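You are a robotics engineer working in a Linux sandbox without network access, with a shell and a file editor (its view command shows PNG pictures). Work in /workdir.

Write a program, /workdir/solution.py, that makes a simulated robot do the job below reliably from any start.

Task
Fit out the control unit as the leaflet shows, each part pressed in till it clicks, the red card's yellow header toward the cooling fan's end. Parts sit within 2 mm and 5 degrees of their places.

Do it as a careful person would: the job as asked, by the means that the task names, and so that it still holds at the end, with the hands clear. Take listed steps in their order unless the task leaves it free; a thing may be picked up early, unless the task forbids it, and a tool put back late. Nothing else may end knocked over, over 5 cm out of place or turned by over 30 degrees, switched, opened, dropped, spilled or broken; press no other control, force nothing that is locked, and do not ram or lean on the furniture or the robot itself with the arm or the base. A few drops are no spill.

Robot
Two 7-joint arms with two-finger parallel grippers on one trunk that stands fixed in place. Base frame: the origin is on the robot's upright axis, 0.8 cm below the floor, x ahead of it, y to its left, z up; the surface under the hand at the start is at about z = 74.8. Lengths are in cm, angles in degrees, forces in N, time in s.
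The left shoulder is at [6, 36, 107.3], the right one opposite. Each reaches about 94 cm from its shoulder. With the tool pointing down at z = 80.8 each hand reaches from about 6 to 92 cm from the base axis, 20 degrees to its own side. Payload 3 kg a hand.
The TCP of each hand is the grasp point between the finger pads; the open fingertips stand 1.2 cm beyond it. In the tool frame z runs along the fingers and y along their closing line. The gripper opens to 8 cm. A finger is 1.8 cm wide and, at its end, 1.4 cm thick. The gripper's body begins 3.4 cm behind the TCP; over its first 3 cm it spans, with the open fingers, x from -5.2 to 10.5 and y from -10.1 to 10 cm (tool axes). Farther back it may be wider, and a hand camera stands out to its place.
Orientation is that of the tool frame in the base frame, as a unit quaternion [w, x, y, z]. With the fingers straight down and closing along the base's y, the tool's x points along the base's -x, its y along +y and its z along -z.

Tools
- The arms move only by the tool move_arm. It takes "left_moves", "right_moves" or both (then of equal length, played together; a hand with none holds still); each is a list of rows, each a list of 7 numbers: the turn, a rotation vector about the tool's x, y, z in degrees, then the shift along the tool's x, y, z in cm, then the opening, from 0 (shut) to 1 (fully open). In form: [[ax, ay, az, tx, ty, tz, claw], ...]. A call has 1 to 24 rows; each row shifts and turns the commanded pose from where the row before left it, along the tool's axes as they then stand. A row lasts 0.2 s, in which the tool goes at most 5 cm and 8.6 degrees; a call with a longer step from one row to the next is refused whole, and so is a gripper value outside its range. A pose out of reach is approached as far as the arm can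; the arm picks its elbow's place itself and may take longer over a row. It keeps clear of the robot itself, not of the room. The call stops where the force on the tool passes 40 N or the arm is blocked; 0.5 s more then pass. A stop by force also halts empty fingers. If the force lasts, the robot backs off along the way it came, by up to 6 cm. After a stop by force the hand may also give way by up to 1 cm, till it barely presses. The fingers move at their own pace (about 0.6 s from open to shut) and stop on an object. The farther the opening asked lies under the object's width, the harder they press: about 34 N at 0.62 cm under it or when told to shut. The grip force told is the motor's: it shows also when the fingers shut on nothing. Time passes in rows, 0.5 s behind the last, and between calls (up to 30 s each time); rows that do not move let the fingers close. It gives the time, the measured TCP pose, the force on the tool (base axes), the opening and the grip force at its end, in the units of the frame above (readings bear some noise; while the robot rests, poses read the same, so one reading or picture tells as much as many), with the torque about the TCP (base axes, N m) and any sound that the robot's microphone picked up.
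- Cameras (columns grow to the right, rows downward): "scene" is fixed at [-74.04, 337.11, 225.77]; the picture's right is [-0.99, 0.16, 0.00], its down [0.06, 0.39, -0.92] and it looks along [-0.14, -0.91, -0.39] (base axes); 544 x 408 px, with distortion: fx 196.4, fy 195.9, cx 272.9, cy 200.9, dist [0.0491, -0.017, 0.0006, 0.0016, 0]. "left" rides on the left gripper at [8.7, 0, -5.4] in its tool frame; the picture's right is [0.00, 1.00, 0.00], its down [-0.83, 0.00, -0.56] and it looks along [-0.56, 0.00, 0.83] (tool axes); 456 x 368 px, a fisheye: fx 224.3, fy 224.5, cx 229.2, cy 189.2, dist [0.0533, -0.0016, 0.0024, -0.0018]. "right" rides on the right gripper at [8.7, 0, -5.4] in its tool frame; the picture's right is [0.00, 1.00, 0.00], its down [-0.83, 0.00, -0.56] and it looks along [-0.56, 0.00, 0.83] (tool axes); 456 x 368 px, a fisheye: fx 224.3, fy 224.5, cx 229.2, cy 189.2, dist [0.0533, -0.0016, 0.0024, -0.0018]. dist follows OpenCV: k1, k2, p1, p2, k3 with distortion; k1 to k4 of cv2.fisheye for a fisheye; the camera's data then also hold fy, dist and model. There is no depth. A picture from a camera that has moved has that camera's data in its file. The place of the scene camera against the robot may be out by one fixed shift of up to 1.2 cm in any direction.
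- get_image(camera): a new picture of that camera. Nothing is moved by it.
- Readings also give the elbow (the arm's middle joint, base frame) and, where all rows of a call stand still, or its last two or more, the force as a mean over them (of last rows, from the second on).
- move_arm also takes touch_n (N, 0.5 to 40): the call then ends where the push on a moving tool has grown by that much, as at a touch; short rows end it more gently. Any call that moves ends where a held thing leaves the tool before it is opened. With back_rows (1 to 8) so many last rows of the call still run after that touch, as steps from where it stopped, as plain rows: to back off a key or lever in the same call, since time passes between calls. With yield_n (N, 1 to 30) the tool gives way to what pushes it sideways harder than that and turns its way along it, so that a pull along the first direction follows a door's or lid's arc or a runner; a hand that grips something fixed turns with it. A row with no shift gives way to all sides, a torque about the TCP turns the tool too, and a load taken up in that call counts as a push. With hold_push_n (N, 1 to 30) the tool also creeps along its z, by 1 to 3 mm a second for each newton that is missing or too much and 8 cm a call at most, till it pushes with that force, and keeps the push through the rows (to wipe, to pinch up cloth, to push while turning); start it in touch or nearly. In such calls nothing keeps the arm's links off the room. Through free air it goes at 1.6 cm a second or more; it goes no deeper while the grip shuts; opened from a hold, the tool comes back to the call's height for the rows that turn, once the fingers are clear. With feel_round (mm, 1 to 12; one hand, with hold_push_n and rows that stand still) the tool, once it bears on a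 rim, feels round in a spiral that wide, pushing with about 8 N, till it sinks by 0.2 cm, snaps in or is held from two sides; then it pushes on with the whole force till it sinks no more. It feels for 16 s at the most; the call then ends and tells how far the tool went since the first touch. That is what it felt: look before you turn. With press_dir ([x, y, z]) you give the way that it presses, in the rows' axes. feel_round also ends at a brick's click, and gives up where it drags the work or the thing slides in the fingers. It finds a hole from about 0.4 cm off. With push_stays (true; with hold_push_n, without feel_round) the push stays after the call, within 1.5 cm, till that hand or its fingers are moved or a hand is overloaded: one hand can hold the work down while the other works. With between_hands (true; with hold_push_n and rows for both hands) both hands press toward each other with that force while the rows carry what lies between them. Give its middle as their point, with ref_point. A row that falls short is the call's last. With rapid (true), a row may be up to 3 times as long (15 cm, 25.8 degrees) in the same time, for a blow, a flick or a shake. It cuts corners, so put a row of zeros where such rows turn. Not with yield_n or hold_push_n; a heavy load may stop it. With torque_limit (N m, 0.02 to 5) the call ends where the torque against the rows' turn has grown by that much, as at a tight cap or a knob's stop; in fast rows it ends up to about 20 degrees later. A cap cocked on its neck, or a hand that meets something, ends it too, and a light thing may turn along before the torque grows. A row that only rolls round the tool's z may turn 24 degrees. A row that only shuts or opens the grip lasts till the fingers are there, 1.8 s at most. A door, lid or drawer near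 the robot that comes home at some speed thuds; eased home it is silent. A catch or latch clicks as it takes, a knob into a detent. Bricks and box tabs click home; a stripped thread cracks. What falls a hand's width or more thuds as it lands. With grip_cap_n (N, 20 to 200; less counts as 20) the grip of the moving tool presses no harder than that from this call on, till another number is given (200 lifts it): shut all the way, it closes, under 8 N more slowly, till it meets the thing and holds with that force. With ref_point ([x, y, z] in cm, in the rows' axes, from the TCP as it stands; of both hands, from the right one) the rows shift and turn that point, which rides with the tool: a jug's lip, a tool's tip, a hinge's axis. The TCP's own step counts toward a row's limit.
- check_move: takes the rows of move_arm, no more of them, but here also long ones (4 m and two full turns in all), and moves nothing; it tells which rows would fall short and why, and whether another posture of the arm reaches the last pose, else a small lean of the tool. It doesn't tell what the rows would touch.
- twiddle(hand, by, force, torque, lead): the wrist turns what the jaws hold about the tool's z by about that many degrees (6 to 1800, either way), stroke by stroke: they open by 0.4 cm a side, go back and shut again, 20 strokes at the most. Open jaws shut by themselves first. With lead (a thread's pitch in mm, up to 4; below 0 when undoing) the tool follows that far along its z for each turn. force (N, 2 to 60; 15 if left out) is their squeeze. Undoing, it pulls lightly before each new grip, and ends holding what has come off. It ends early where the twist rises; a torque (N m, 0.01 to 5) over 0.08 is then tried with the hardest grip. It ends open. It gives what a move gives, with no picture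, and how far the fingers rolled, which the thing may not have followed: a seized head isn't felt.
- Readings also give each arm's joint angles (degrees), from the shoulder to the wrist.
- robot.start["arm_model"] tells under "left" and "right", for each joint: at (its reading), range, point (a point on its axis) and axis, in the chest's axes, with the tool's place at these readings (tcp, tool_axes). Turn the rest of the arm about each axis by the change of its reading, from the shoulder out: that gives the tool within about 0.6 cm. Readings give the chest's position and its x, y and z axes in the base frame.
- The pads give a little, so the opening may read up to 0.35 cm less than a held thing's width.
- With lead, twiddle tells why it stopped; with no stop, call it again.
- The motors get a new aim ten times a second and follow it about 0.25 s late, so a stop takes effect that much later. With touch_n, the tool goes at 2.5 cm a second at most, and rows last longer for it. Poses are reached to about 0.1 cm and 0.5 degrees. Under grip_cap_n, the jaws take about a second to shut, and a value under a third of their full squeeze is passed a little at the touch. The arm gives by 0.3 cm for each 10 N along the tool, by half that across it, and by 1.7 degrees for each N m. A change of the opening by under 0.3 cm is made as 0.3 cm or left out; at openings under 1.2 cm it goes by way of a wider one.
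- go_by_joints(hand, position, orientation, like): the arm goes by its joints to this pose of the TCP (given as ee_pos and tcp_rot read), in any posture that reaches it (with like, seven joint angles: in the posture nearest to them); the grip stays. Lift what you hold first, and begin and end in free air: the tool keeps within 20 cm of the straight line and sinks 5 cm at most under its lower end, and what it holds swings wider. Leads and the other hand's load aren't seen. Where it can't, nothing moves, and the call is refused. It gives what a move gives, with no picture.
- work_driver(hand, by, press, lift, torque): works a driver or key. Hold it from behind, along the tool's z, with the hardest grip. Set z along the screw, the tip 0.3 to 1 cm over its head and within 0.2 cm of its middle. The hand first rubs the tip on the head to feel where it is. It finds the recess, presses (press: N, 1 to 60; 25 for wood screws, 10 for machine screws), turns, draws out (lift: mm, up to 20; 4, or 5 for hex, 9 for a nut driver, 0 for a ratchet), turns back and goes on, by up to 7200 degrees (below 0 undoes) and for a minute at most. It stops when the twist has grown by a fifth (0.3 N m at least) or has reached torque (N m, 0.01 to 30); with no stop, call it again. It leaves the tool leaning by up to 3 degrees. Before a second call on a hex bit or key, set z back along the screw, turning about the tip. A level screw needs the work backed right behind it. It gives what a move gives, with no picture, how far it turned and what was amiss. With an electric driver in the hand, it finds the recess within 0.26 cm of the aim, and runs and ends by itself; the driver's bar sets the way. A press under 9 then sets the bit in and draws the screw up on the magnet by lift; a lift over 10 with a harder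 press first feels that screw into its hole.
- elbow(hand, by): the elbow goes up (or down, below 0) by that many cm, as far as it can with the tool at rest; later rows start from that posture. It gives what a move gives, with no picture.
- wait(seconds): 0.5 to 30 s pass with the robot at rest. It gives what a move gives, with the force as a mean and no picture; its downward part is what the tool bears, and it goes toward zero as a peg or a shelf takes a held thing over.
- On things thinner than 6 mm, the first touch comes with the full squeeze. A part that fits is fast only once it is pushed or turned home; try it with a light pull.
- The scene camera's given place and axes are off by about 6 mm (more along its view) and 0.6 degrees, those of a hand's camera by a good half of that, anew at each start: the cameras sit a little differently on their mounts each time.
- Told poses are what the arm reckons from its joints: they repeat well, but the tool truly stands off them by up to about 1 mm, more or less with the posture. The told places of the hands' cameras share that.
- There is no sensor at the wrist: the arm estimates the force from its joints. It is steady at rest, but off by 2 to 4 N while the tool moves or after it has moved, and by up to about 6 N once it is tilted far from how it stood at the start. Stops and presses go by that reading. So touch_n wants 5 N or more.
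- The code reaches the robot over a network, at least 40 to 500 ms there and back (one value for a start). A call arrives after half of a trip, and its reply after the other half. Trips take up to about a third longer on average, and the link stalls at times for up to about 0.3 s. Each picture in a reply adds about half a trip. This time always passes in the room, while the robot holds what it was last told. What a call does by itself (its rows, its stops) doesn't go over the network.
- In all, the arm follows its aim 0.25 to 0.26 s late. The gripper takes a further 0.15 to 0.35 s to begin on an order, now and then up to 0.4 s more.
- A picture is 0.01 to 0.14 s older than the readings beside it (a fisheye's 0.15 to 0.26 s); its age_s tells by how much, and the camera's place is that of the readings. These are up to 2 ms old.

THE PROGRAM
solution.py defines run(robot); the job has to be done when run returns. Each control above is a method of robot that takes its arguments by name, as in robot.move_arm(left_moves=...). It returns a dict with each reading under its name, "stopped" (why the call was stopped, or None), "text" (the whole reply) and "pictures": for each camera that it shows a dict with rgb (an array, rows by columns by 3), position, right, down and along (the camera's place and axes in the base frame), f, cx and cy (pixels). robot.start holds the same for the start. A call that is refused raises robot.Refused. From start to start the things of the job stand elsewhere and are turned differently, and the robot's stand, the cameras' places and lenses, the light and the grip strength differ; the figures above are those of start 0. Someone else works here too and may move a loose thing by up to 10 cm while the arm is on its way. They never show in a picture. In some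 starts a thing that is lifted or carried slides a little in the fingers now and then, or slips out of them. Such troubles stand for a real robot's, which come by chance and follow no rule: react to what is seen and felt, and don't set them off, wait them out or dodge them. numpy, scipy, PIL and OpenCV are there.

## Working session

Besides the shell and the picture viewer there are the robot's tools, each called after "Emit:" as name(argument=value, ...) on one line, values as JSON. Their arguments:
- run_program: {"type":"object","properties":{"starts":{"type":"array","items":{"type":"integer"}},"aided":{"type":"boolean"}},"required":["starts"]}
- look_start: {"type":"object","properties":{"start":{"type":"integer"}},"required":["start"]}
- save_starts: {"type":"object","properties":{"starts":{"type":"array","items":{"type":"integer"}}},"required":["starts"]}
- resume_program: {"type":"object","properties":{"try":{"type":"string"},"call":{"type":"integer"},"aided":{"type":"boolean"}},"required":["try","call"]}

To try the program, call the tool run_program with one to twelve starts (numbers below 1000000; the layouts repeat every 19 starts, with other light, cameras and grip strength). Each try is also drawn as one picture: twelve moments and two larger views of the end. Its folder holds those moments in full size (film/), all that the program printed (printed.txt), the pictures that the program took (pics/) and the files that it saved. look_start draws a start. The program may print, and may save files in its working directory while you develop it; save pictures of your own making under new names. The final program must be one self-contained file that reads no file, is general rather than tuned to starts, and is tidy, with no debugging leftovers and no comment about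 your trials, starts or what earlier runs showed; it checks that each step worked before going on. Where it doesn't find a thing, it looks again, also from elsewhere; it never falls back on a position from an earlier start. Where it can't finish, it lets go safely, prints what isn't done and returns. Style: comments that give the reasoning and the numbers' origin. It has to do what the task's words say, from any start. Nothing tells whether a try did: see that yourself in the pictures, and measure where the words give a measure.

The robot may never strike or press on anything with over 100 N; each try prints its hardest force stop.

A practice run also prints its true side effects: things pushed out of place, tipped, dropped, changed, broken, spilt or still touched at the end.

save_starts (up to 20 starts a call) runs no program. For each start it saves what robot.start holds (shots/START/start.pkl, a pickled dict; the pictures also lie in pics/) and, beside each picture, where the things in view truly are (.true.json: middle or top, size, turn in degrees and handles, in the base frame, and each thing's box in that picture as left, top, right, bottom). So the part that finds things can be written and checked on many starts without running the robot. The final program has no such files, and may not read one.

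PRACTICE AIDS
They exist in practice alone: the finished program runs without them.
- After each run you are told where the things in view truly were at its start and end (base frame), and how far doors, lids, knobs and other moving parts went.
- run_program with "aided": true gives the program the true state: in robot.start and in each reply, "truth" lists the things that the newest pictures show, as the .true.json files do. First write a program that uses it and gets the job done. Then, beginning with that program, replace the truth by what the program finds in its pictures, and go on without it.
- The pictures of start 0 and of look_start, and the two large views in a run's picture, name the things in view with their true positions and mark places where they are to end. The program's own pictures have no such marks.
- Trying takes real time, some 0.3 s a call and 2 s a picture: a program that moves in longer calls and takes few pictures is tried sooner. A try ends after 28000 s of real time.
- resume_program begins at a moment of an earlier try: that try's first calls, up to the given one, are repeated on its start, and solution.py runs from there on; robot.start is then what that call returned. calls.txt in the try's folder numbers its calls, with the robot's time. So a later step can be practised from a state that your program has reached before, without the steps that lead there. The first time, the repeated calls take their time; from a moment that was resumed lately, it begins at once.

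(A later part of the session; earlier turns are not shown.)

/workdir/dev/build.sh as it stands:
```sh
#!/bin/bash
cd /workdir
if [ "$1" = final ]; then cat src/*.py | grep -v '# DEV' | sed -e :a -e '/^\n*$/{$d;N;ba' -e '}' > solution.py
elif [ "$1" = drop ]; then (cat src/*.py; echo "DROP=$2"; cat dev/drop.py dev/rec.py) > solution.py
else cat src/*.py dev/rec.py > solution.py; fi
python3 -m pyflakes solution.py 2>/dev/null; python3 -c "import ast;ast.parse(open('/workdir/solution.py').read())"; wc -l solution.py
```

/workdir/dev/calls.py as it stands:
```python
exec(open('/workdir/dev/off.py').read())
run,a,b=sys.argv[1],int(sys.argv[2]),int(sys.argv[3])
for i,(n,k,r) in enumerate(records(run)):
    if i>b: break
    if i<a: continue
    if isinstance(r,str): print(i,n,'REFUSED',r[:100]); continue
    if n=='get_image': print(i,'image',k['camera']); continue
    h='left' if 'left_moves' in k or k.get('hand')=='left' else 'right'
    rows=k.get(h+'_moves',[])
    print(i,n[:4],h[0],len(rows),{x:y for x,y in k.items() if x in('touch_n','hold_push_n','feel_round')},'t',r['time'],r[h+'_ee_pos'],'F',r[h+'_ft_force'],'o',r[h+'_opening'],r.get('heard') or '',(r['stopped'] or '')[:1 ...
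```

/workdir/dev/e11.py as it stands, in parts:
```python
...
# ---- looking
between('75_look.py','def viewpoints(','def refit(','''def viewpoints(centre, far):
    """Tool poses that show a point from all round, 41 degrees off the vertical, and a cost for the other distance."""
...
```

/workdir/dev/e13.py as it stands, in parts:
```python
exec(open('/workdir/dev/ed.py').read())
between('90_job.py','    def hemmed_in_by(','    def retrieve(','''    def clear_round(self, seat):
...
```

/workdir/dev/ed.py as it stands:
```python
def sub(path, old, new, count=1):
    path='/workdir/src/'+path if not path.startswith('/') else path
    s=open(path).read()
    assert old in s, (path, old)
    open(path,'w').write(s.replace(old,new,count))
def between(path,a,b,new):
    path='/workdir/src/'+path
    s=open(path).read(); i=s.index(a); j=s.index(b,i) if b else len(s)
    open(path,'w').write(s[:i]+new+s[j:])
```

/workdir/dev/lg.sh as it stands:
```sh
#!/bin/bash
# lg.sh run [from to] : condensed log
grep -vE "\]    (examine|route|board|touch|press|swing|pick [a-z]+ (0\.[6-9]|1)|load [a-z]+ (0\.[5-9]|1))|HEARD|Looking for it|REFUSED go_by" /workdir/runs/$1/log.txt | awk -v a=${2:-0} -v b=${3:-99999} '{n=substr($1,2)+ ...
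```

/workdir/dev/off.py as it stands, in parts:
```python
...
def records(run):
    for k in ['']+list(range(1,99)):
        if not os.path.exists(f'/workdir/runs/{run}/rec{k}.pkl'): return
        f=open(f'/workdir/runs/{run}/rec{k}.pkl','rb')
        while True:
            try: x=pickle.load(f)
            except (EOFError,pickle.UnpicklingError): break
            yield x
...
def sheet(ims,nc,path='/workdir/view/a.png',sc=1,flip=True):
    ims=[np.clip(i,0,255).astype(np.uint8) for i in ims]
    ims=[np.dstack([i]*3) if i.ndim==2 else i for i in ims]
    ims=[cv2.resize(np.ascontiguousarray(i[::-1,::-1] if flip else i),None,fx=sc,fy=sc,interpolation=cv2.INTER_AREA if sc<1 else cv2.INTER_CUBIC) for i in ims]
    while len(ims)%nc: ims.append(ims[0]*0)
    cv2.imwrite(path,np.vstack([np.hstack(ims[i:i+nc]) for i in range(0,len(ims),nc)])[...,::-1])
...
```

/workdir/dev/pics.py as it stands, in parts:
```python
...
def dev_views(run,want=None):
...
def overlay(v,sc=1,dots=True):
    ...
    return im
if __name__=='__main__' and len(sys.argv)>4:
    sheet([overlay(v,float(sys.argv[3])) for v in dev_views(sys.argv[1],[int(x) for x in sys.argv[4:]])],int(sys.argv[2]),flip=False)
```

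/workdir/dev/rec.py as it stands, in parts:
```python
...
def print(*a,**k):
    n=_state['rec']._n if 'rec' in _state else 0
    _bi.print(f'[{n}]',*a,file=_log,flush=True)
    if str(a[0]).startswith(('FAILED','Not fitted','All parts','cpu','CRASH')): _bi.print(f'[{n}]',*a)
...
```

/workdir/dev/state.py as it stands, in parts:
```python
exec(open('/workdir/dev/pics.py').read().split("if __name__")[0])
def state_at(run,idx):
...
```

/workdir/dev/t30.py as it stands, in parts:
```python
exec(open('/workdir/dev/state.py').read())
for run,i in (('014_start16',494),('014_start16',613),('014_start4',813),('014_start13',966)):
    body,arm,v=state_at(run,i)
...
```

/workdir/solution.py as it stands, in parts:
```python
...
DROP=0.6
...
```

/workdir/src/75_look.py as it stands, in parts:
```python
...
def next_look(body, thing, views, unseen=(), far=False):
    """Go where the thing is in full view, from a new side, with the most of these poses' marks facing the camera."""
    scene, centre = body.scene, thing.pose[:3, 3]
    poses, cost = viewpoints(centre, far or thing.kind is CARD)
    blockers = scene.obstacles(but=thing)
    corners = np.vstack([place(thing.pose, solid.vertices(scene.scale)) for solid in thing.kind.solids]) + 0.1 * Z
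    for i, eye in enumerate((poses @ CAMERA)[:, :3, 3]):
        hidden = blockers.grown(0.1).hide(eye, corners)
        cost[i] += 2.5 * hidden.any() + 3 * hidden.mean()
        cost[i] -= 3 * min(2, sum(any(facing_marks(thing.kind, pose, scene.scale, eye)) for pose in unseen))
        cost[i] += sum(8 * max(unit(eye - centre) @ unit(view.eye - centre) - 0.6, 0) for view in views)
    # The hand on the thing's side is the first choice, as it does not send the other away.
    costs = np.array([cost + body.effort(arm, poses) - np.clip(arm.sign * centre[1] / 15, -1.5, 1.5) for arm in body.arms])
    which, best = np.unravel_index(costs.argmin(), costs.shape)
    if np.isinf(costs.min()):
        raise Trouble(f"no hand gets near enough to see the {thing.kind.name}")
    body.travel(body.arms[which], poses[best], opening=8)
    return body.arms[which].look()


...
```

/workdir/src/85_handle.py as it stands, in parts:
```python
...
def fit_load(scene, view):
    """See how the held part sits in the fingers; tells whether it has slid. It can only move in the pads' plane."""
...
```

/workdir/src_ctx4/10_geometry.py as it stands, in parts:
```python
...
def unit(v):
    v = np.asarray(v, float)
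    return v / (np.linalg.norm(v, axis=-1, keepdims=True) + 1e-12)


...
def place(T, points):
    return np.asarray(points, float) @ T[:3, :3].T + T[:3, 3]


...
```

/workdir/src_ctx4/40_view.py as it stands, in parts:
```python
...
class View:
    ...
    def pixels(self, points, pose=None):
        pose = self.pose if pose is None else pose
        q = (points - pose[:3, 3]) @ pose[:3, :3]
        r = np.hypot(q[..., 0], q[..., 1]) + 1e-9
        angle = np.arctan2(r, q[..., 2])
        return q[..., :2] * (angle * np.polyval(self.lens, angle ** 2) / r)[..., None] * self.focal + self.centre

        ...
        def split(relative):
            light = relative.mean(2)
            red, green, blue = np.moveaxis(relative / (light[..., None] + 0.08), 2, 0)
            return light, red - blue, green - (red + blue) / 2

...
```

View /workdir/view/a.png

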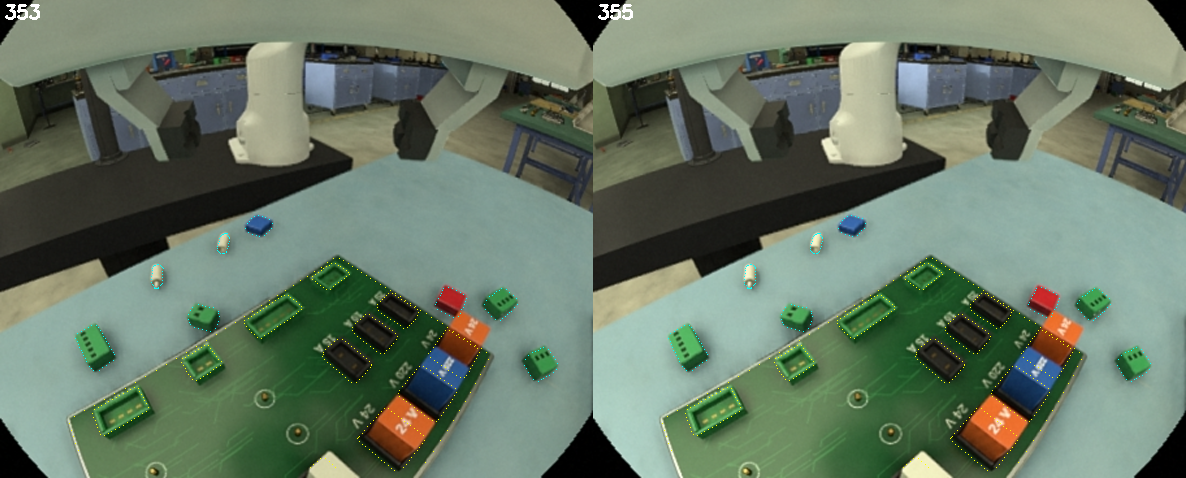

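```bash
cd /workdir && cat > dev/drops.py <<'EOF'
exec(open('/workdir/dev/off.py').read())
import re
for run in sys.argv[1:]:
    log=open(f'/workdir/runs/{run}/log.txt').read() if os.path.exists(f'/workdir/runs/{run}/log.txt') else ''
    drops={int(m[1]):m[2] for m in re.finditer(r'\[(\d+)\] DROP ([a-z0-9\- ]+)',log)}
    names={int(m[1]):m[2] for m in re.finditer(r'\[(\d+)\] Looking for it: the ([a-z0-9\- ]+) slipped',log)}
    pend=None; prev=None
    for i,(n,k,r) in enumerate(records(run)):
        if isinstance(r,str) or n=='get_image' or n=='start': continue
        h='left' if 'left_moves' in k or k.get('hand')=='left' else 'right'
        if pend and i<=pend[0]+3 and r.get('heard'): pend[4]+=r['heard'].count('thud')
        if i in drops or 'left the tool' in (r['stopped'] or ''):
            if pend: print(run,pend,'lost')
            pend=[i,'DROP' if i in drops else 'real',drops.get(i) or names.get(i+1) or names.get(i),np.array(r[h+'_ee_pos']),(r.get('heard') or '').count('thud')]
        rows=k.get(h+'_moves',[])
        if pend and i>pend[0] and len(rows)==1 and rows[0][6]==0 and r[h+'_opening']>.5:
            print(run,pend,'->',round(np.linalg.norm(np.array(r[h+'_ee_pos'][:2])-pend[3][:2]),1),'after',i-pend[0]); pend=None
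EOF
python3 dev/drops.py 013_start0 014_start4 014_start7 014_start13 014_start16 | sed 's/array//; s/014_start//'
```

```text
4 [64, 'DROP', 'orange relay ', ([71.82, 22.34, 86.73]), 0] -> 22.9 after 27
4 [194, 'DROP', 'orange relay ', ([70.84, 20.42, 86.97]), 0] -> 9.6 after 28
4 [300, 'DROP', 'encoder module ', ([75.66,  8.7 , 86.49]), 0] -> 4.8 after 25
4 [379, 'DROP', 'cooling fan ', ([82.97,  5.04, 84.62]), 0] -> 11.0 after 27
4 [460, 'DROP', 'yellow fuse ', ([69.12, 28.58, 85.27]), 0] -> 17.4 after 18
4 [539, 'DROP', 'red fuse ', ([67.4 , 16.37, 85.53]), 2] -> 24.5 after 38
4 [621, 'DROP', 'blue fuse ', ([72.46, 14.41, 85.18]), 0] -> 1.9 after 29
4 [712, 'DROP', 'board pillar ', ([65.53,  9.  , 84.96]), 0] -> 38.2 after 17
4 [777, 'DROP', 'board pillar ', ([69.71, -1.87, 85.17]), 0] -> 7.8 after 34
7 [63, 'DROP', 'orange relay ', ([64.6 ,  7.54, 84.52]), 0] -> 17.5 after 21
7 [145, 'real', 'orange relay', ([52.98, 26.68, 81.76]), 0] -> 0.2 after 17
7 [176, 'DROP', 'orange relay ', ([63.  ,  3.65, 84.52]), 0] -> 4.6 after 30
7 [240, 'real', 'encoder module', ([ 64.8 , -31.05,  81.71]), 0] -> 1.5 after 19
7 [274, 'DROP', 'encoder module ', ([59.89, -7.88, 84.93]), 0] -> 3.4 after 31
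7 [359, 'DROP', 'cooling fan ', ([ 59.25, -16.9 ,  82.89]), 0] -> 2.7 after 23
7 [459, 'real', 'cooling fan', ([ 42.64, -22.14,  82.9 ]), 0] -> 5.0 after 46
7 [566, 'DROP', 'yellow fuse ', ([60.5 , 14.33, 83.64]), 0] -> 14.9 after 17
7 [673, 'DROP', 'blue fuse ', ([60.29, -1.72, 83.72]), 1] -> 0.6 after 31
7 [759, 'DROP', 'board pillar ', ([54.55, -6.78, 83.46]), 0] -> 2.9 after 25
7 [838, 'DROP', 'board pillar ', ([ 57.06, -10.79,  83.28]), 0] -> 59.1 after 69
7 [1160, 'real', 'board pillar', ([42.04, 17.98, 83.44]), 0] -> 2.8 after 31
7 [1299, 'DROP', '3-way terminal block ', ([44.21, 13.15, 83.76]), 0] -> 10.2 after 20
7 [1450, 'DROP', '5-way terminal block ', ([51.2 ,  3.72, 83.51]), 0] -> 19.1 after 20
7 [1613, 'real', '2-way terminal block', ([ 38.25,  41.97, 105.06]), 1] -> 44.7 after 23
7 [1650, 'DROP', '2-way terminal block ', ([52.07, -4.87, 83.33]), 0] -> 12.6 after 17
13 [126, 'DROP', 'orange relay ', ([59.98, 17.02, 86.13]), 0] -> 6.6 after 25
13 [263, 'real', 'encoder module', ([ 41.97, -17.33,  88.48]), 1] -> 10.7 after 21
13 [346, 'DROP', 'yellow fuse ', ([52.28, 24.38, 84.8 ]), 4] -> 7.5 after 322
13 [720, 'DROP', 'red fuse ', ([45.49, 20.63, 84.53]), 0] -> 11.8 after 21
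13 [977, 'DROP', 'blue fuse ', ([56.15, 16.15, 84.95]), 0] -> 11.6 after 23
13 [1093, 'DROP', 'board pillar ', ([49.04, 18.47, 84.63]), 0] -> 30.7 after 47
13 [1328, 'DROP', 'board pillar ', ([58.18, -1.21, 84.63]), 0] -> 14.4 after 20
13 [1379, 'real', 'logic card', ([63.5 , -8.26, 84.14]), 0] -> 3.8 after 25
13 [1436, 'DROP', '3-way terminal block ', ([43.73, 26.84, 85.05]), 1] -> 9.4 after 38
13 [1521, 'DROP', '5-way terminal block ', ([50.6 , 15.59, 84.79]), 0] -> 5.7 after 47
13 [1613, 'DROP', '2-way terminal block ', ([42.78, 11.13, 84.55]), 0] -> 1.6 after 20
13 [1677, 'DROP', '4-way terminal block ', ([49.09,  1.71, 84.78]), 0] -> 0.4 after 74
16 [65, 'DROP', 'orange relay ', ([62.43, -9.57, 84.84]), 0] -> 10.1 after 20
16 [232, 'DROP', 'cooling fan ', ([ 58.21, -21.8 ,  83.3 ]), 0] -> 16.1 after 28
16 [318, 'DROP', 'yellow fuse ', ([54.62,  0.72, 83.68]), 0] -> 16.0 after 21
16 [353, 'real', 'yellow fuse', ([53.66,  6.64, 84.81]), 0] -> 19.4 after 44
16 [456, 'DROP', 'red fuse ', ([55.54,  5.21, 84.04]), 1] -> 16.8 after 36
16 [505, 'DROP', 'red fuse ', ([43.73, -5.92, 83.98]), 0] -> 25.7 after 22
16 [566, 'DROP', 'board pillar ', ([ 56.01, -16.81,  83.67]), 0] -> 5.9 after 27
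16 [635, 'DROP', 'board pillar ', ([ 50.22, -19.39,  83.65]), 0] -> 17.5 after 16
16 [721, 'DROP', 'board pillar ', ([ 49.03, -24.5 ,  83.55]), 0] -> 14.1 after 18
16 [827, 'DROP', '5-way terminal block ', ([36.82, -5.54, 83.5 ]), 0] -> 1.9 after 19
16 [849, 'real', '5-way terminal block', ([37.39,  0.22, 83.2 ]), 1] -> 2.5 after 20
```

```bash
cd /workdir && python3 dev/calls.py 014_start7 1598 1614 | cut -c1-150; dev/lg.sh 014_start7 1500 1640;  python3 dev/calls.py 014_start13 256 264 | cut -c1-150
```

```text
1598 image left
1599 move l 1 {} t 3552.2 [64.65, 22.25, 82.25] F [2.1, -0.4, 2.4] o 2.89  
1600 move l 16 {'touch_n': 8} t 3556.0 [64.7, 22.26, 74.56] F [0.1, -0.8, 3.7] o 2.89  
1601 move l 1 {} t 3557.3 [64.7, 22.26, 74.54] F [-0.2, -0.8, 3.6] o 1.68  
1602 move l 4 {} t 3558.8 [64.66, 22.18, 82.43] F [1.7, -0.1, 1.6] o 1.68  
1603 image left
1604 move l 14 {} t 3563.2 [39.1, 4.46, 85.94] F [2.3, 0.5, 5.8] o 1.68  
1605 move r 18 {} t 3568.6 [39.05, -6.46, 95.64] F [-0.2, -0.5, 0.9] o 2.96  
1606 move r 3 {} t 3569.9 [39.1, -0.15, 89.32] F [0.3, -0.6, 1.4] o 2.96  
1607 move r 6 {'touch_n': 8} t 3571.8 [39.12, 2.02, 87.16] F [0.5, -0.3, 1.8] o 2.96  
1608 move r 1 {} t 3572.9 [39.11, 2.01, 87.17] F [0.1, -0.6, 1.9] o 1.64  
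1609 move l 1 {} t 3574.2 [39.08, 4.46, 85.94] F [3.1, -1.8, 5.2] o 2.85  
1610 move l 4 {} t 3575.6 [39.13, 11.57, 93.08] F [1.4, -0.4, 4.0] o 2.85  
1611 move l 24 {} t 3581.1 [31.95, 54.09, 103.98] F [1.4, 0.3, 3.1] o 2.85  
1612 move l 2 {} t 3582.2 [32.05, 54.11, 108.99] F [-0.8, -0.5, 2.1] o 2.85  
1613 go_b l 0 {} t 3585.4 [38.25, 41.97, 105.06] F [-0.4, 3.4, 3.1] o 2.85 thud stopped (right hand): the held thing left the tool; the commanded pose
1614 move l 10 {} t 3588.3 [31.99, 53.93, 103.99] F [2.7, -0.3, 1.8] o 2.85  
[1505] the pillar shows no top.|[1530] the pillar shows no top.|[1554] the pillar shows no top.|[1579] the pillar shows no top.|[1613] SLIP|
256 move l 22 {} t 573.3 [42.33, -18.07, 83.37] F [4.0, -0.4, 0.3] o 5.59  
257 image left
258 move l 1 {} t 574.4 [42.24, -18.13, 83.4] F [4.6, -0.2, 0.0] o 5.59  
259 move l 16 {'touch_n': 8} t 578.3 [42.23, -18.11, 75.73] F [2.2, 1.7, 0.1] o 5.59  
260 move l 1 {} t 580.3 [42.22, -18.11, 75.74] F [2.3, 1.6, 0.2] o 4.29  
261 move l 4 {} t 581.8 [42.19, -18.13, 83.56] F [2.5, 1.4, 0.5] o 4.29  
262 image left
263 move l 17 {} t 586.6 [41.97, -17.33, 88.48] F [3.4, 0.0, -1.1] o 0.81 thud stopped in row 17 (left hand): the held thing left the tool; the comman
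264 wait r 0 {} t 588.2 [32.13, -53.97, 104.1] F [0.5, -2.8, 0.3] o 8.01  
```

```bash
cd /workdir && dev/lg.sh 014_start13 1080 1800; echo; dev/lg.sh 014_start16 820 1100; grep -E "load|route" runs/014_start16/log.txt | tail -22 | cut -c1-100
```

```text
[1081] load right 0.35 0.35 [-0.04 0.01 -0.11] [0. -1. -0.]|[1093] DROP pillar [49. 18.5 84.6]|[1104] locate pillar [31.4 -1.5 76.6] 0.93|[1115] located [31.46 -0.59 78.49] [-0.82 -0.56 0.16] 0.09|[1115] no pillar is in sight.|ok|[1187] locate pillar [35.5 -19.8 77.8] 0.99|[1197] located [35.61 -19.88 78.14] [-0.11 0.36 0.92] 0.09|[1197] no pillar is in sight.|[1232] locate pillar [58.9 28.4 76.6] 0.56|[1242] located [55.87 25.66 77.1 ] [-0.02 0.2 0.98] 0.2|[1242] no pillar is in sight.|[1278] locate pillar [47.2 13.7 77.8] 0.59|[1293] located [46.89 14.51 77.14] [-0.99 0.14 0.06] 0.83|[1316] load right 0.35 0.35 [-0.02 0. -0.07] [0. -1. -0.]|[1328] DROP pillar [58.2 -1.2 84.6]|[1350] load left 0.3 0.3 [-0.01 0. -0.01] [-0. 0.1 0. ]|ok|[1379] SLIP|ok|[1436] DROP 3-way blk [43.7 26.8 85. ]|[1451] pick right 0.24 [0.03 0. 0. 0. -3.09 -0. ] 0.0|[1451] the 3-way blk is no longer where it was.|ok|[1521] DROP 5-way blk [50.6 15.6 84.8]|[1533] locate 5-way blk [48.6 20. 78.2] 0.97|[1545] located [48.34 20.78 77.3 ] [0. -0.01 1. ] 0.43|[1547] pick left 0.21 [-0.03 -0.01 0. 0.01 -0.02 1.36] 1.0|[1547] the 5-way blk is no longer where it was.|[1582] load right 0.43 0.43 [-0.05 0. -0.15] [-0. 0.1 -0. ]|ok|[1613] DROP 2-way blk [42.8 11.1 84.6]|[1635] load left 0.32 0.32 [-0.05 0.01 -0.07] [0. -0.4 -0. ]|ok|[1677] DROP 4-way blk [49.1 1.7 84.8]|[1686] locate 4-way blk [48.7 2.5 79.4] 0.82|[1697] located [49.04 1.7 78.4 ] [-0.02 -0.02 1. ] 0.4|[1697] no 4-way blk is in sight.|[1734] locate 4-way blk [49.5 1.3 79.8] 0.8|[1746] located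 [49.05 1.77 78.39] [0.03 0.04 1. ] 0.44|ok|[1779] Not fitted: yellow fuse, blue fuse|[1779] cpu 271 time 3712.8|

[827] DROP 5-way blk [36.8 -5.5 83.5]|[849] SLIP|ok|ok|ok|[950] Not fitted: red fuse, pillar|[950] cpu 147 time 2205.3|
[776]    load right 0.94 0.94 [-0.    0.   -0.02] [-0.1  0.3 -0. ]
[793]    load right 0.86 0.86 [-0.01  0.   -0.03] [ 0.  -0.3 -0. ]
[793]    route right left True 1.0 1848.0
[801]    route left left True 0.4 1868.4
[803]    load left 1.0 1.0 [-0.03 -0.02 -0.06] [ 0.  0. -0.]
[818]    load left 0.99 0.99 [ 0.03 -0.03 -0.04] [-0.1 -0.   0.1]
[818]    route left right True 0.6 1904.7
[826]    route right right True 0.6 1926.6
[848]    load left 0.54 0.54 [-0.02 -0.   -0.05] [ 0.  -0.6 -0. ]
[848]    route left right True 1.0 1975.3
[871]    load left 0.98 0.98 [-0.06 -0.01 -0.07] [-0.  -0.1  0. ]
[871]    route left right True 1.0 2024.8
[879]    route right right True 0.6 2047.5
[881]    load right 1.0 1.0 [ 0.08 -0.01  0.03] [-0.1  0.4  0.1]
[897]    load left 0.9 0.9 [-0.01  0.   -0.01] [-0.   0.1  0. ]
[897]    route left right True 0.6 2083.5
[909]    route right right True 0.7 2116.4
[912]    load right 1.0 1.0 [ 0.03 -0.01  0.08] [ 0.  -0.1 -0. ]
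[930]    load left 1.0 1.0 [-0.06 -0.01 -0.07] [0.  0.6 0. ]
[930]    route left right True 0.6 2161.7
[938]    route right right True 0.7 2181.6
[940]    load right 1.0 1.0 [ 0.12 -0.01  0.08] [-0.   0.4  0. ]
```

```bash
cd /workdir && cat > /tmp/e2.py <<'EOF'
exec(open('/workdir/dev/ed.py').read())
sub('75_look.py','''        cost[i] += sum(8 * max(unit(eye - centre) @ unit(view.eye - centre) - 0.6, 0) for view in views)
''','''        cost[i] += sum(np.interp(unit(eye - centre) @ unit(view.eye - centre), (0.6, 0.95, 1), (0, 3, 12)) for view in views)
''')
EOF
python3 /tmp/e2.py && dev/build.sh
```

```text
2099 solution.py
```

Emit:
run_program(starts=[20,21,22,29])

```text
start 20: the program ran to its end; ended at 1315 s after 521 calls; force stops 0; side effects: none; picture: runs/015_start20/film.png
truly, at the start (base frame, cm): control chassis middle [74.8, -6.0, 75.6], turned -97.0 degrees; plug-in relay middle [80.0, 26.6, 74.5], turned 36.0 degrees; plug-in relay middle [49.4, -2.1, 74.5], turned 76.0 degrees; plug-in relay middle [85.7, 14.1, 74.5], turned -137.0 degrees; cartridge fuse middle [64.9, 23.3, 74.0], turned 0.0 degrees; cartridge fuse middle [62.1, 15.3, 74.0], turned 153.0 degrees; cartridge fuse middle [60.6, 8.5, 74.0], turned -93.0 degrees; three-way terminal block middle [56.2, -2.7, 74.1], turned 148.0 degrees; five-way terminal block middle [55.9, -21.6, 74.1], turned 24.0 degrees; two-way terminal block middle [54.9, 2.3, 74.1], turned 54.0 degrees; four-way terminal block middle [57.9, -11.8, 74.1], turned 108.0 degrees; encoder module middle [43.3, -37.9, 74.1], turned -105.0 degrees; cooling fan middle [86.9, -30.1, 74.2], turned -53.0 degrees; board pillar middle [68.4, -27.6, 74.0], turned 58.0 degrees; board pillar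 middle [63.5, -49.0, 74.0], turned 32.0 degrees; board pillar middle [47.4, 3.8, 74.0], turned 55.0 degrees
truly, at the end (base frame, cm): control chassis middle [74.8, -6.0, 75.6], turned -97.0 degrees; plug-in relay middle [82.9, 6.0, 77.3], turned -96.0 degrees; plug-in relay middle [82.4, 1.2, 77.3], turned 83.0 degrees; plug-in relay middle [81.8, -3.6, 77.2], turned 83.0 degrees; cartridge fuse middle [76.4, 7.4, 76.7], turned 84.0 degrees; cartridge fuse middle [75.9, 3.6, 76.7], turned 83.0 degrees; cartridge fuse middle [75.5, -0.1, 76.7], turned -97.0 degrees; three-way terminal block middle [68.9, 6.6, 76.6], turned -97.0 degrees; five-way terminal block middle [68.0, -0.9, 76.6], turned -97.0 degrees; two-way terminal block middle [67.1, -8.4, 76.6], turned -97.0 degrees; four-way terminal block middle [66.3, -15.9, 76.6], turned -97.0 degrees; encoder module middle [81.2, -9.0, 77.4], turned 85.0 degrees; cooling fan middle [80.0, -17.5, 78.1], turned -97.0 degrees; board pillar middle [71.5, -16.5, 76.8], turned -36.0 degrees; board pillar middle [76.3, -7.3, 76.8], turned -35.0 degrees; board pillar middle [75.2, -17.0, 76.8], turned 171.0 degrees
[521] All parts are fitted.
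[521] cpu 67 time 1314.8

start 21: the program ran to its end; ended at 1381 s after 553 calls; force stops 0; side effects: none; picture: runs/015_start21/film.png
truly, at the start (base frame, cm): control chassis middle [51.4, 10.9, 75.9], turned 85.0 degrees; plug-in relay middle [62.0, 39.1, 74.9], turned -40.0 degrees; plug-in relay middle [45.1, 46.3, 74.9], turned 150.0 degrees; plug-in relay middle [49.7, 37.9, 74.9], turned -78.0 degrees; cartridge fuse middle [68.0, 21.8, 74.5], turned -86.0 degrees; cartridge fuse middle [61.4, 55.9, 74.5], turned 65.0 degrees; cartridge fuse middle [53.7, 32.0, 74.5], turned 119.0 degrees; three-way terminal block middle [50.8, 58.4, 74.6], turned 76.0 degrees; five-way terminal block middle [35.4, 1.5, 74.6], turned 173.0 degrees; two-way terminal block middle [64.7, 25.5, 74.6], turned 104.0 degrees; four-way terminal block middle [41.0, 39.6, 74.6], turned -18.0 degrees; encoder module middle [52.8, -27.3, 74.6], turned 158.0 degrees; cooling fan middle [37.2, -12.6, 74.7], turned -120.0 degrees; board pillar middle [59.8, 31.4, 74.5], turned -97.0 degrees; board pillar middle [34.5, 22.8, 74.5], turned -155.0 degrees; board pillar middle [36.1, 7.7, 74.5], turned 91.0 degrees
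truly, at the end (base frame, cm): control chassis middle [51.3, 10.9, 75.9], turned 85.0 degrees; cartridge fuse middle [50.3, -1.1, 76.9], turned 85.0 degrees; cartridge fuse middle [50.6, 2.2, 76.9], turned -95.0 degrees; three-way terminal block middle [56.9, -0.2, 76.8], turned -95.0 degrees; five-way terminal block middle [57.5, 6.5, 76.8], turned 85.0 degrees; two-way terminal block middle [58.1, 13.2, 76.8], turned 85.0 degrees; four-way terminal block middle [58.7, 19.9, 76.8], turned -94.0 degrees; cooling fan middle [46.4, 20.9, 78.2], turned -95.0 degrees; board pillar middle [50.7, 20.6, 77.0], turned -5.0 degrees; board pillar middle [54.0, 20.3, 77.0], turned -35.0 degrees; logic card middle [52.0, 16.1, 78.5], turned 85.0 degrees; ear plug tub middle [41.8, -89.1, 76.5], turned -87.0 degrees; lens cleaner bottle middle [50.0, -92.6, 77.5], turned -87.0 degrees
[553] All parts are fitted.
[553] cpu 106 time 1380.7

start 22: the program ran to its end; ended at 1456 s after 632 calls; force stops 0; side effects: none; picture: runs/015_start22/film.png
truly, at the start (base frame, cm): control chassis middle [61.8, 11.8, 75.2], turned -88.0 degrees; plug-in relay middle [64.8, 42.8, 74.2], turned 145.0 degrees; plug-in relay middle [50.3, 43.7, 74.2], turned 62.0 degrees; plug-in relay middle [45.2, 29.4, 74.2], turned -127.0 degrees; cartridge fuse middle [68.9, 32.4, 73.7], turned -76.0 degrees; cartridge fuse middle [63.6, 52.7, 73.7], turned 91.0 degrees; cartridge fuse middle [57.9, 32.8, 73.7], turned -169.0 degrees; three-way terminal block middle [46.1, 35.4, 73.9], turned -27.0 degrees; five-way terminal block middle [74.3, 32.6, 73.9], turned 58.0 degrees; two-way terminal block middle [41.6, 6.6, 73.9], turned -69.0 degrees; four-way terminal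 block middle [71.2, 56.6, 73.9], turned -22.0 degrees; encoder module middle [74.5, -13.3, 73.9], turned -67.0 degrees; cooling fan middle [88.2, -17.1, 73.9], turned -130.0 degrees; board pillar middle [43.0, 11.1, 73.8], turned -28.0 degrees; board pillar middle [66.1, -10.4, 73.8], turned 175.0 degrees; board pillar middle [76.5, -1.9, 73.8], turned 128.0 degrees
truly, at the end (base frame, cm): control chassis middle [61.7, 11.8, 75.2], turned -88.0 degrees; plug-in relay middle [67.5, 23.9, 76.7], turned -89.0 degrees; plug-in relay middle [67.6, 19.3, 76.8], turned 91.0 degrees; plug-in relay middle [67.7, 14.9, 76.7], turned 91.0 degrees; cartridge fuse middle [61.3, 24.2, 76.2], turned 92.0 degrees; cartridge fuse middle [61.4, 20.7, 76.2], turned 92.0 degrees; cartridge fuse middle [61.5, 17.2, 76.2], turned 91.0 degrees; three-way terminal block middle [54.6, 22.5, 76.1], turned 92.0 degrees; five-way terminal block middle [54.8, 15.6, 76.1], turned -88.0 degrees; two-way terminal block middle [55.0, 8.6, 76.1], turned 92.0 degrees; four-way terminal block middle [55.2, 1.6, 76.1], turned -88.0 degrees; encoder module middle [67.9, 10.0, 76.9], turned -88.0 degrees; cooling fan middle [67.9, 2.0, 77.5], turned -178.0 degrees; board pillar middle [63.4, 1.9, 76.3], turned -179.0 degrees; board pillar middle [59.8, 10.7, 76.3], turned 164.0 degrees; board pillar middle [60.0, 1.8, 76.3], turned 95.0 degrees
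[632] All parts are fitted.
[632] cpu 90 time 1455.6

start 29: the program ran to its end; ended at 1461 s after 688 calls; force stops 0; side effects: none; picture: runs/015_start29/film.png
truly, at the start (base frame, cm): control chassis middle [68.4, 14.2, 75.2], turned -89.0 degrees; plug-in relay middle [87.0, 31.8, 74.2], turned -14.0 degrees; plug-in relay middle [75.9, 33.0, 74.2], turned 88.0 degrees; plug-in relay middle [62.9, 60.4, 74.2], turned 11.0 degrees; cartridge fuse middle [82.7, 9.3, 73.8], turned -94.0 degrees; cartridge fuse middle [72.8, 40.9, 73.8], turned 58.0 degrees; cartridge fuse middle [52.2, 46.7, 73.8], turned -77.0 degrees; three-way terminal block middle [50.0, 17.8, 74.0], turned 5.0 degrees; five-way terminal block middle [48.0, -0.7, 74.0], turned -82.0 degrees; two-way terminal block middle [65.5, 37.3, 74.0], turned 39.0 degrees; four-way terminal block middle [54.9, 18.4, 74.0], turned -160.0 degrees; encoder module middle [89.9, -22.9, 74.0], turned 90.0 degrees; cooling fan middle [77.8, -12.9, 74.0], turned 76.0 degrees; board pillar middle [49.7, 30.0, 73.8], turned -37.0 degrees; board pillar middle [55.0, 12.9, 73.8], turned 116.0 degrees; board pillar middle [47.9, 10.5, 73.8], turned 98.0 degrees
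truly, at the end (base frame, cm): control chassis middle [68.4, 14.2, 75.2], turned -89.0 degrees; plug-in relay middle [74.1, 25.8, 76.7], turned -89.0 degrees; plug-in relay middle [74.2, 21.4, 76.7], turned 91.0 degrees; plug-in relay middle [74.3, 17.2, 76.7], turned 91.0 degrees; cartridge fuse middle [68.2, 26.2, 76.2], turned -89.0 degrees; cartridge fuse middle [68.2, 22.8, 76.2], turned -89.0 degrees; cartridge fuse middle [68.3, 19.4, 76.3], turned 91.0 degrees; three-way terminal block middle [61.7, 24.6, 76.1], turned 91.0 degrees; five-way terminal block middle [61.8, 17.9, 76.1], turned 90.0 degrees; two-way terminal block middle [61.9, 11.2, 76.1], turned -89.0 degrees; four-way terminal block middle [62.0, 4.5, 76.1], turned 91.0 degrees; encoder module middle [74.4, 12.3, 76.9], turned -89.0 degrees; cooling fan middle [74.3, 4.7, 77.5], turned 91.0 degrees; board pillar middle [69.8, 13.2, 76.3], turned 10.0 degrees; board pillar middle [66.7, 4.5, 76.3], turned 152.0 degrees; board pillar middle [66.6, 13.2, 76.3], turned 151.0 degrees
[688] All parts are fitted.
[688] cpu 92 time 1461.0
```

```bash
cd /workdir; ls runs/015_start20 runs/015_start20/film; ls runs/015_start20/pics | head -5; for s in 20 21 22 29; do dev/lg.sh 015_start$s; grep -c swing runs/015_start$s/log.txt; done; python3 dev/drops.py 015_start20 015_start21 015_start22 015_start29
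```

```text
runs/015_start20:
calls.txt
film
film.png
log.txt
pics
printed.txt
rec.pkl
solution.py

runs/015_start20/film:
00_0s.png
01_42s.png
02_89s.png
03_149s.png
04_214s.png
05_313s.png
06_437s.png
07_605s.png
08_790s.png
09_984s.png
10_1149s.png
11_1315s.png
000_left.json
000_left.png
000_right.json
000_right.png
000_scene.json
ok|ok|ok|ok|ok|ok|ok|ok|ok|ok|[342] load right 0.26 0.26 [-0.04 -0. -0.05] [0. -0. -0.]|ok|[357] load right 0.1 0.1 [0.05 -0. 0.06] [0. -0.4 -0. ]|[375] load left 0.43 0.43 [0.07 0. 0.01] [-0. 0.2 0. ]|ok|ok|ok|ok|[471] load left 0.46 0.46 [-0.05 0.01 -0.04] [0. 0.3 -0. ]|ok|ok|[521] All parts are fitted.|[521] cpu 67 time 1314.8|
5
ok|ok|ok|ok|ok|ok|ok|ok|ok|[315] load left 0.35 0.35 [-0.03 -0. -0.09] [-0. -0.8 0. ]|ok|[364] load left 0.45 0.45 [-0.02 -0.01 -0.07] [0. -1. -0.]|ok|ok|ok|ok|[486] load right 0.4 0.4 [0.04 0. 0.01] [0. 0.5 -0. ]|ok|ok|ok|[553] All parts are fitted.|[553] cpu 106 time 1380.7|
11
ok|ok|ok|ok|[190] load right 0.41 0.8 [0.02 -0.01 -0.03] [0.1 6.6 -0.1]|[195] the cooling fan did not click in.|[197] load right 0.16 0.83 [-0.06 -0. -0.32] [0.1 -1.5 -0.1]|ok|ok|ok|ok|ok|ok|ok|[434] load left 0.3 0.74 [0.8 -0. -0.7] [0. 0.8 0. ]|[446] the pillar did not click in.|[478] load left 0.34 0.34 [0.01 -0. -0. ] [0. 0.2 0. ]|ok|ok|ok|ok|ok|ok|[632] All parts are fitted.|[632] cpu 90 time 1455.6|
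11
[40] the pictures do not agree on the board's place.|ok|ok|ok|ok|ok|[303] the yellow fuse shows no top.|ok|ok|ok|[436] load left 0.45 0.45 [-0.04 0. -0.12] [-0. -1.4 0. ]|[449] load right 0.3 0.3 [0.04 0.02 -0.05] [-0. 0.8 0. ]|ok|[465] load right 0.45 0.45 [-0.01 0.01 0.02] [0. 1.2 -0. ]|ok|[492] load right 0.4 0.4 [0.04 0.01 0.01] [0. -1.1 -0. ]|ok|[521] load right 0.45 0.45 [0.03 0.01 0. ] [0. -1. -0.]|ok|ok|ok|ok|ok|ok|[688] All parts are fitted.|[688] cpu 92 time 1461.0|
12
```

```bash
cd /workdir && awk '{n=substr($1,2)+0} (n>=180&&n<=200)||(n>=428&&n<=450)' runs/015_start22/log.txt | cut -c1-150; python3 dev/pics.py 015_start22 2 1.5 188 190 197 434
```

```text
[182]    load right 0.81 0.81 [-0.12  0.01  0.05] [-0.1 -0.8  0.1]
[182]    route right right True 0.8 416.6
[184]    load right 0.73 0.73 [-0.05  0.   -0.05] [-0.1 -2.9  0.1]
[184]    board 0.67 [ 0.05 -0.    0.03  0.    0.   -0.1 ]
[187]    touch 0.55 0 [-0.23  0.01 -0.5   0.04 -0.05 -0.33]
[188]    press {'feel_round': 4} 0.28 0 [0.38 0.04] [-4.1, -6.3, 9.9]
[190]    load right 0.41 0.8 [ 0.02 -0.01 -0.03] [ 0.1  6.6 -0.1]
[190]    board 0.63 [ 0.03 -0.03  0.04  0.    0.   -0.07]
[193]    touch 0.42 0 [-0.19 -0.04 -0.38 -0.09  0.19  0.18]
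[194]    press {'feel_round': 4} 0.29 0 [0.19 0.18] [-2.2, -9.6, 8.1]
[195] Looking again: the cooling fan did not click in.
[195]    route right right False 3.3 470.2
[197]    load right 0.16 0.83 [-0.06 -0.   -0.32] [ 0.1 -1.5 -0.1]
[197]    route right right False 3.2 474.2
[199]    load right 0.79 0.79 [ 0.01  0.   -0.  ] [ 0.1 -0.  -0.1]
[429]    touch 0.63 0 [ 0.03 -0.03 -0.64  0.27 -0.23 -0.27]
[430]    press {'feel_round': 4} 0.07 0 [-0.12 -0.01] [-1.7, -1.2, 4.9]
[431]    press {} -0.23 0 [-0.4  0. ] [-5.3, 3.2, 25.2]
[434]    load left 0.3 0.74 [ 0.8 -0.  -0.7] [0.  0.8 0. ]
[434]    route left left True 0.4 1022.4
[437]    load left 0.96 0.96 [ 0.02  0.   -0.02] [0.  1.1 0. ]
[437]    board 0.84 [-0.01 -0.03  0.02  0.    0.   -0.12]
[440]    touch 1.21 0 [ 0.22 -0.05 -1.19 -0.21 -0.24 -0.03]
[442]    load left 0.96 0.96 [ 0.01  0.   -0.  ] [0. 0. 0.]
[442]    board 0.8 [ 0.    0.05  0.03  0.    0.   -0.  ]
[445]    touch 1.18 0 [ 0.32  0.   -1.14  0.15  0.3   0.04]
[446] Looking again: the board pillar did not click in.
[446]    route left left False 1.4 1045.3
[449]    load left 0.87 0.87 [-0.02  0.   -0.01] [ 0.  -0.4  0. ]
```

```bash
cd /workdir && python3 dev/calls.py 015_start22 181 198 | cut -c1-170; grep swing runs/015_start2*/log.txt | cut -c10-200 | sed 's/  */ /g; s/\. / /g' | head -24
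```

```text
181 move r 4 {} t 416.6 [88.08, -17.13, 83.34] F [-3.7, -3.4, -0.2] o 3.88  
182 image right
183 move r 10 {} t 420.3 [68.01, 1.84, 83.2] F [-2.0, -2.4, -0.3] o 3.88  
184 image right
185 move r 1 {} t 422.2 [68.03, 1.79, 83.18] F [-2.4, -3.1, -0.3] o 3.88  
186 move r 6 {'touch_n': 8} t 424.1 [68.01, 1.85, 80.14] F [-2.3, -3.9, 1.1] o 3.88  
187 move r 12 {'touch_n': 6} t 426.3 [68.12, 1.81, 79.53] F [-3.7, -3.3, 0.1] o 3.88  stopped in row 7 (right hand): the force on the tool changed by as much as was asked
188 move r 4 {'hold_push_n': 30, 'feel_round': 4} t 443.8 [68.11, 1.26, 79.26] F [-4.1, -6.3, 9.9] o 3.88  
189 move r 2 {} t 444.9 [67.97, 1.25, 82.75] F [-3.0, -3.1, -0.6] o 3.88  
190 image right
191 move r 1 {} t 447.0 [68.12, 1.63, 83.49] F [-3.5, -3.4, -1.1] o 3.88  
192 move r 7 {'touch_n': 8} t 449.1 [68.1, 1.58, 80.18] F [-3.4, -2.0, -0.3] o 3.88  
193 move r 12 {'touch_n': 6} t 451.6 [68.13, 1.6, 79.37] F [-2.4, -1.8, -0.2] o 3.88  stopped in row 9 (right hand): the force on the tool changed by as much as was asked
194 move r 4 {'hold_push_n': 30, 'feel_round': 4} t 469.0 [67.93, 1.23, 79.24] F [-2.2, -9.6, 8.1] o 3.88  
195 move r 2 {} t 470.2 [67.47, 1.56, 82.84] F [-2.2, -2.7, -1.3] o 3.88  
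196 move r 15 {} t 474.2 [48.04, -12.04, 83.97] F [-1.8, -3.0, 0.7] o 3.88  
197 image right
198 move r 3 {} t 476.6 [48.06, -12.03, 83.64] F [-3.3, -3.1, 1.7] o 3.88  
start20/log.txt:[126] swing right False True [ 87 4 -88 160 -63 6 92.] [ -1 -0 -0 159 -68 10 95.] [0.3 0.4]
start20/log.txt:[253] swing right False True [-115 22 95 123 -25 61 -6.] [-12 -1 -12 125 -0 56 -24.] [0.2 0.4]
start20/log.txt:[275] swing right True True [-18 58 61 120 6 2 -79.] [ 14 35 29 112 80 25 -128.] [0.4 0.3]
start20/log.txt:[420] swing right False True [-108 -12 81 125 14 58 -35.] [-12 -1 -12 125 -0 56 -24.] [0.2 0.1]
start20/log.txt:[473] swing right False True [-18 10 40 133 63 40 60.] [ 8 9 14 132 67 44 58.] [0.4 0.6]
start21/log.txt:[60] swing left False True [-117 16 96 124 -19 59 -10.] [-12 -1 -12 125 -0 56 -24.] [0.1 0.2]
start21/log.txt:[92] swing left False True [-134 4 110 125 -5 57 -21.] [-12 -1 -12 125 -0 56 -24.] [0.1 0.3]
start21/log.txt:[201] swing left False True [-122 10 99 125 -12 57 -16.] [-12 -1 -12 125 -0 56 -24.] [0.1 0.2]
start21/log.txt:[230] swing left False True [-137 4 113 125 -4 56 -22.] [-12 -1 -12 125 -0 56 -24.] [0 0.]
start21/log.txt:[264] swing left False True [-128 5 104 125 -6 57 -20.] [-12 -1 -12 125 -0 56 -24.] [0 0.5]
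start21/log.txt:[348] swing left False True [-14 -1 -10 124 -0 57 -24.] [-12 -1 -12 125 -0 56 -24.] [0.4 0.6]
start21/log.txt:[352] swing right False True [ 135 -17 -110 151 11 15 -77.] [ 13 6 18 149 45 22 -102.] [0.1 0.4]
start21/log.txt:[372] swing left False True [-113 30 96 123 -33 65 -0.] [-12 -1 -12 125 -0 56 -24.] [0.1 0.2]
start21/log.txt:[452] swing left False True [-138 3 114 125 -3 56 -22.] [-12 -1 -12 125 -0 56 -24.] [0.1 0.2]
start21/log.txt:[511] swing left False True [-118 14 96 124 -16 58 -13.] [-12 -1 -12 125 -0 56 -24.] [0.2 0.4]
start21/log.txt:[550] swing right False True [ 84 4 -110 125 5 57 -28.] [-12 -1 -12 125 -0 56 -24.] [0.1 0.3]
start22/log.txt:[61] swing left False True [-129 6 106 125 -6 57 -20.] [-12 -1 -12 125 -0 56 -24.] [0.1 0.1]
start22/log.txt:[75] swing right False True [ 59 51 -99 121 52 77 -61.] [-12 -1 -12 125 -0 56 -24.] [0.1 0.2]
start22/log.txt:[110] swing right False True [57 56 4 70 -4 55 7.] [ 51 57 12 69 -13 55 11.] [0.4 0.4]
start22/log.txt:[127] swing right False True [-127 6 104 125 -8 56 -19.] [-12 -1 -12 125 -0 56 -24.] [0.1 0.3]
start22/log.txt:[161] swing right False True [-135 4 111 125 -4 56 -21.] [-12 -1 -12 125 -0 56 -24.] [0.1 0.1]
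start22/log.txt:[261] swing right False True [ 59 -12 -81 124 -14 58 -14.] [-12 -1 -12 125 -0 56 -24.] [0.4 0.3]
start22/log.txt:[311] swing right False True [ 150 -49 -104 139 18 -4 -82.] [ 21 14 24 130 94 31 -131.] [0.1 0.3]
start22/log.txt:[566] swing right False True [ 65 28 -96 124 31 63 -47.] [-12 -1 -12 125 -0 56 -24.] [0.1 0.3]
```

```bash
cd /workdir && cat > dev/zoomload.py <<'EOF'
exec(open('/workdir/dev/pics.py').read().split("if __name__")[0])
# zoomload.py run ncols idx... : crop round the load, with the fitted outline
ims=[]
for v in dev_views(sys.argv[1],[int(x) for x in sys.argv[3:]]):
    if v.arm.load: fit_load(v.scene,v)
    im=overlay(v,3)[::-1,::-1]
    c=(v.pixels(place(v.tool,[0,0,1.5]))*3).astype(int)
    im=np.ascontiguousarray(im[c[1]-190:c[1]+190,c[0]-220:c[0]+220][::-1,::-1]); cv2.putText(im,str(v.index),(4,18),0,.6,(255,255,255),2); ims.append(im)
sheet(ims,int(sys.argv[2]),flip=False)
EOF
python3 dev/zoomload.py 015_start22 3 182 184 190 426 434 437; python3 dev/calls.py 015_start22 424 435 | cut -c1-150; grep -E "^\[42[0-9]" runs/015_start22/log.txt
```

```text
   load right 0.81 0.81 [-0.12  0.01  0.05] [-0.1 -0.8  0.1]
   load right 0.73 0.73 [-0.05  0.   -0.05] [-0.1 -2.9  0.1]
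   load right 0.41 0.8 [ 0.02 -0.01 -0.03] [ 0.1  6.6 -0.1]
   load left 0.86 0.86 [ 0.04 -0.01  0.02] [-0.1  0.6 -0. ]
   load left 0.3 0.74 [ 0.8 -0.  -0.7] [0.  0.8 0. ]
   load left 0.96 0.96 [ 0.02  0.   -0.02] [0.  1.1 0. ]
424 move r 16 {} t 1003.4 [53.93, -57.95, 104.12] F [-0.6, -0.6, 1.0] o 2.31  
425 move l 19 {} t 1009.0 [60.06, 1.72, 83.75] F [0.3, -2.9, 2.1] o 1.1  
426 image left
427 move l 1 {} t 1010.4 [60.15, 1.71, 83.76] F [0.2, -1.6, 0.5] o 1.1  
428 move l 10 {'touch_n': 8} t 1013.2 [60.12, 1.65, 79.04] F [-0.7, -1.4, 3.5] o 1.1  
429 move l 13 {'touch_n': 6} t 1015.7 [60.15, 1.69, 78.19] F [-1.6, -3.0, 1.5] o 1.1  stopped in row 9 (left hand): the force on the tool changed by a
430 move l 4 {'hold_push_n': 30, 'feel_round': 4} t 1018.5 [60.17, 1.7, 77.63] F [-1.7, -1.2, 4.9] o 1.1  stopped in row 4 (left hand): it sank and be
431 move l 4 {'hold_push_n': 30} t 1020.1 [60.36, 1.61, 77.33] F [-5.3, 3.2, 25.2] o 1.09  
432 move l 3 {} t 1021.5 [60.16, 1.67, 82.47] F [-0.4, -1.8, 0.7] o 1.1  
433 move l 1 {} t 1022.4 [60.44, 1.64, 83.79] F [-0.8, -2.3, 0.8] o 1.1  
434 image left
435 move l 24 {} t 1030.0 [59.6, 2.01, 83.0] F [0.0, -2.1, -0.7] o 1.1  
[424]    route left left True 0.0 1003.4
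[426]    load left 0.86 0.86 [ 0.04 -0.01  0.02] [-0.1  0.6 -0. ]
[426]    board 0.99 [-0.01  0.01  0.07  0.    0.   -0.06]
[429]    touch 0.63 0 [ 0.03 -0.03 -0.64  0.27 -0.23 -0.27]
```

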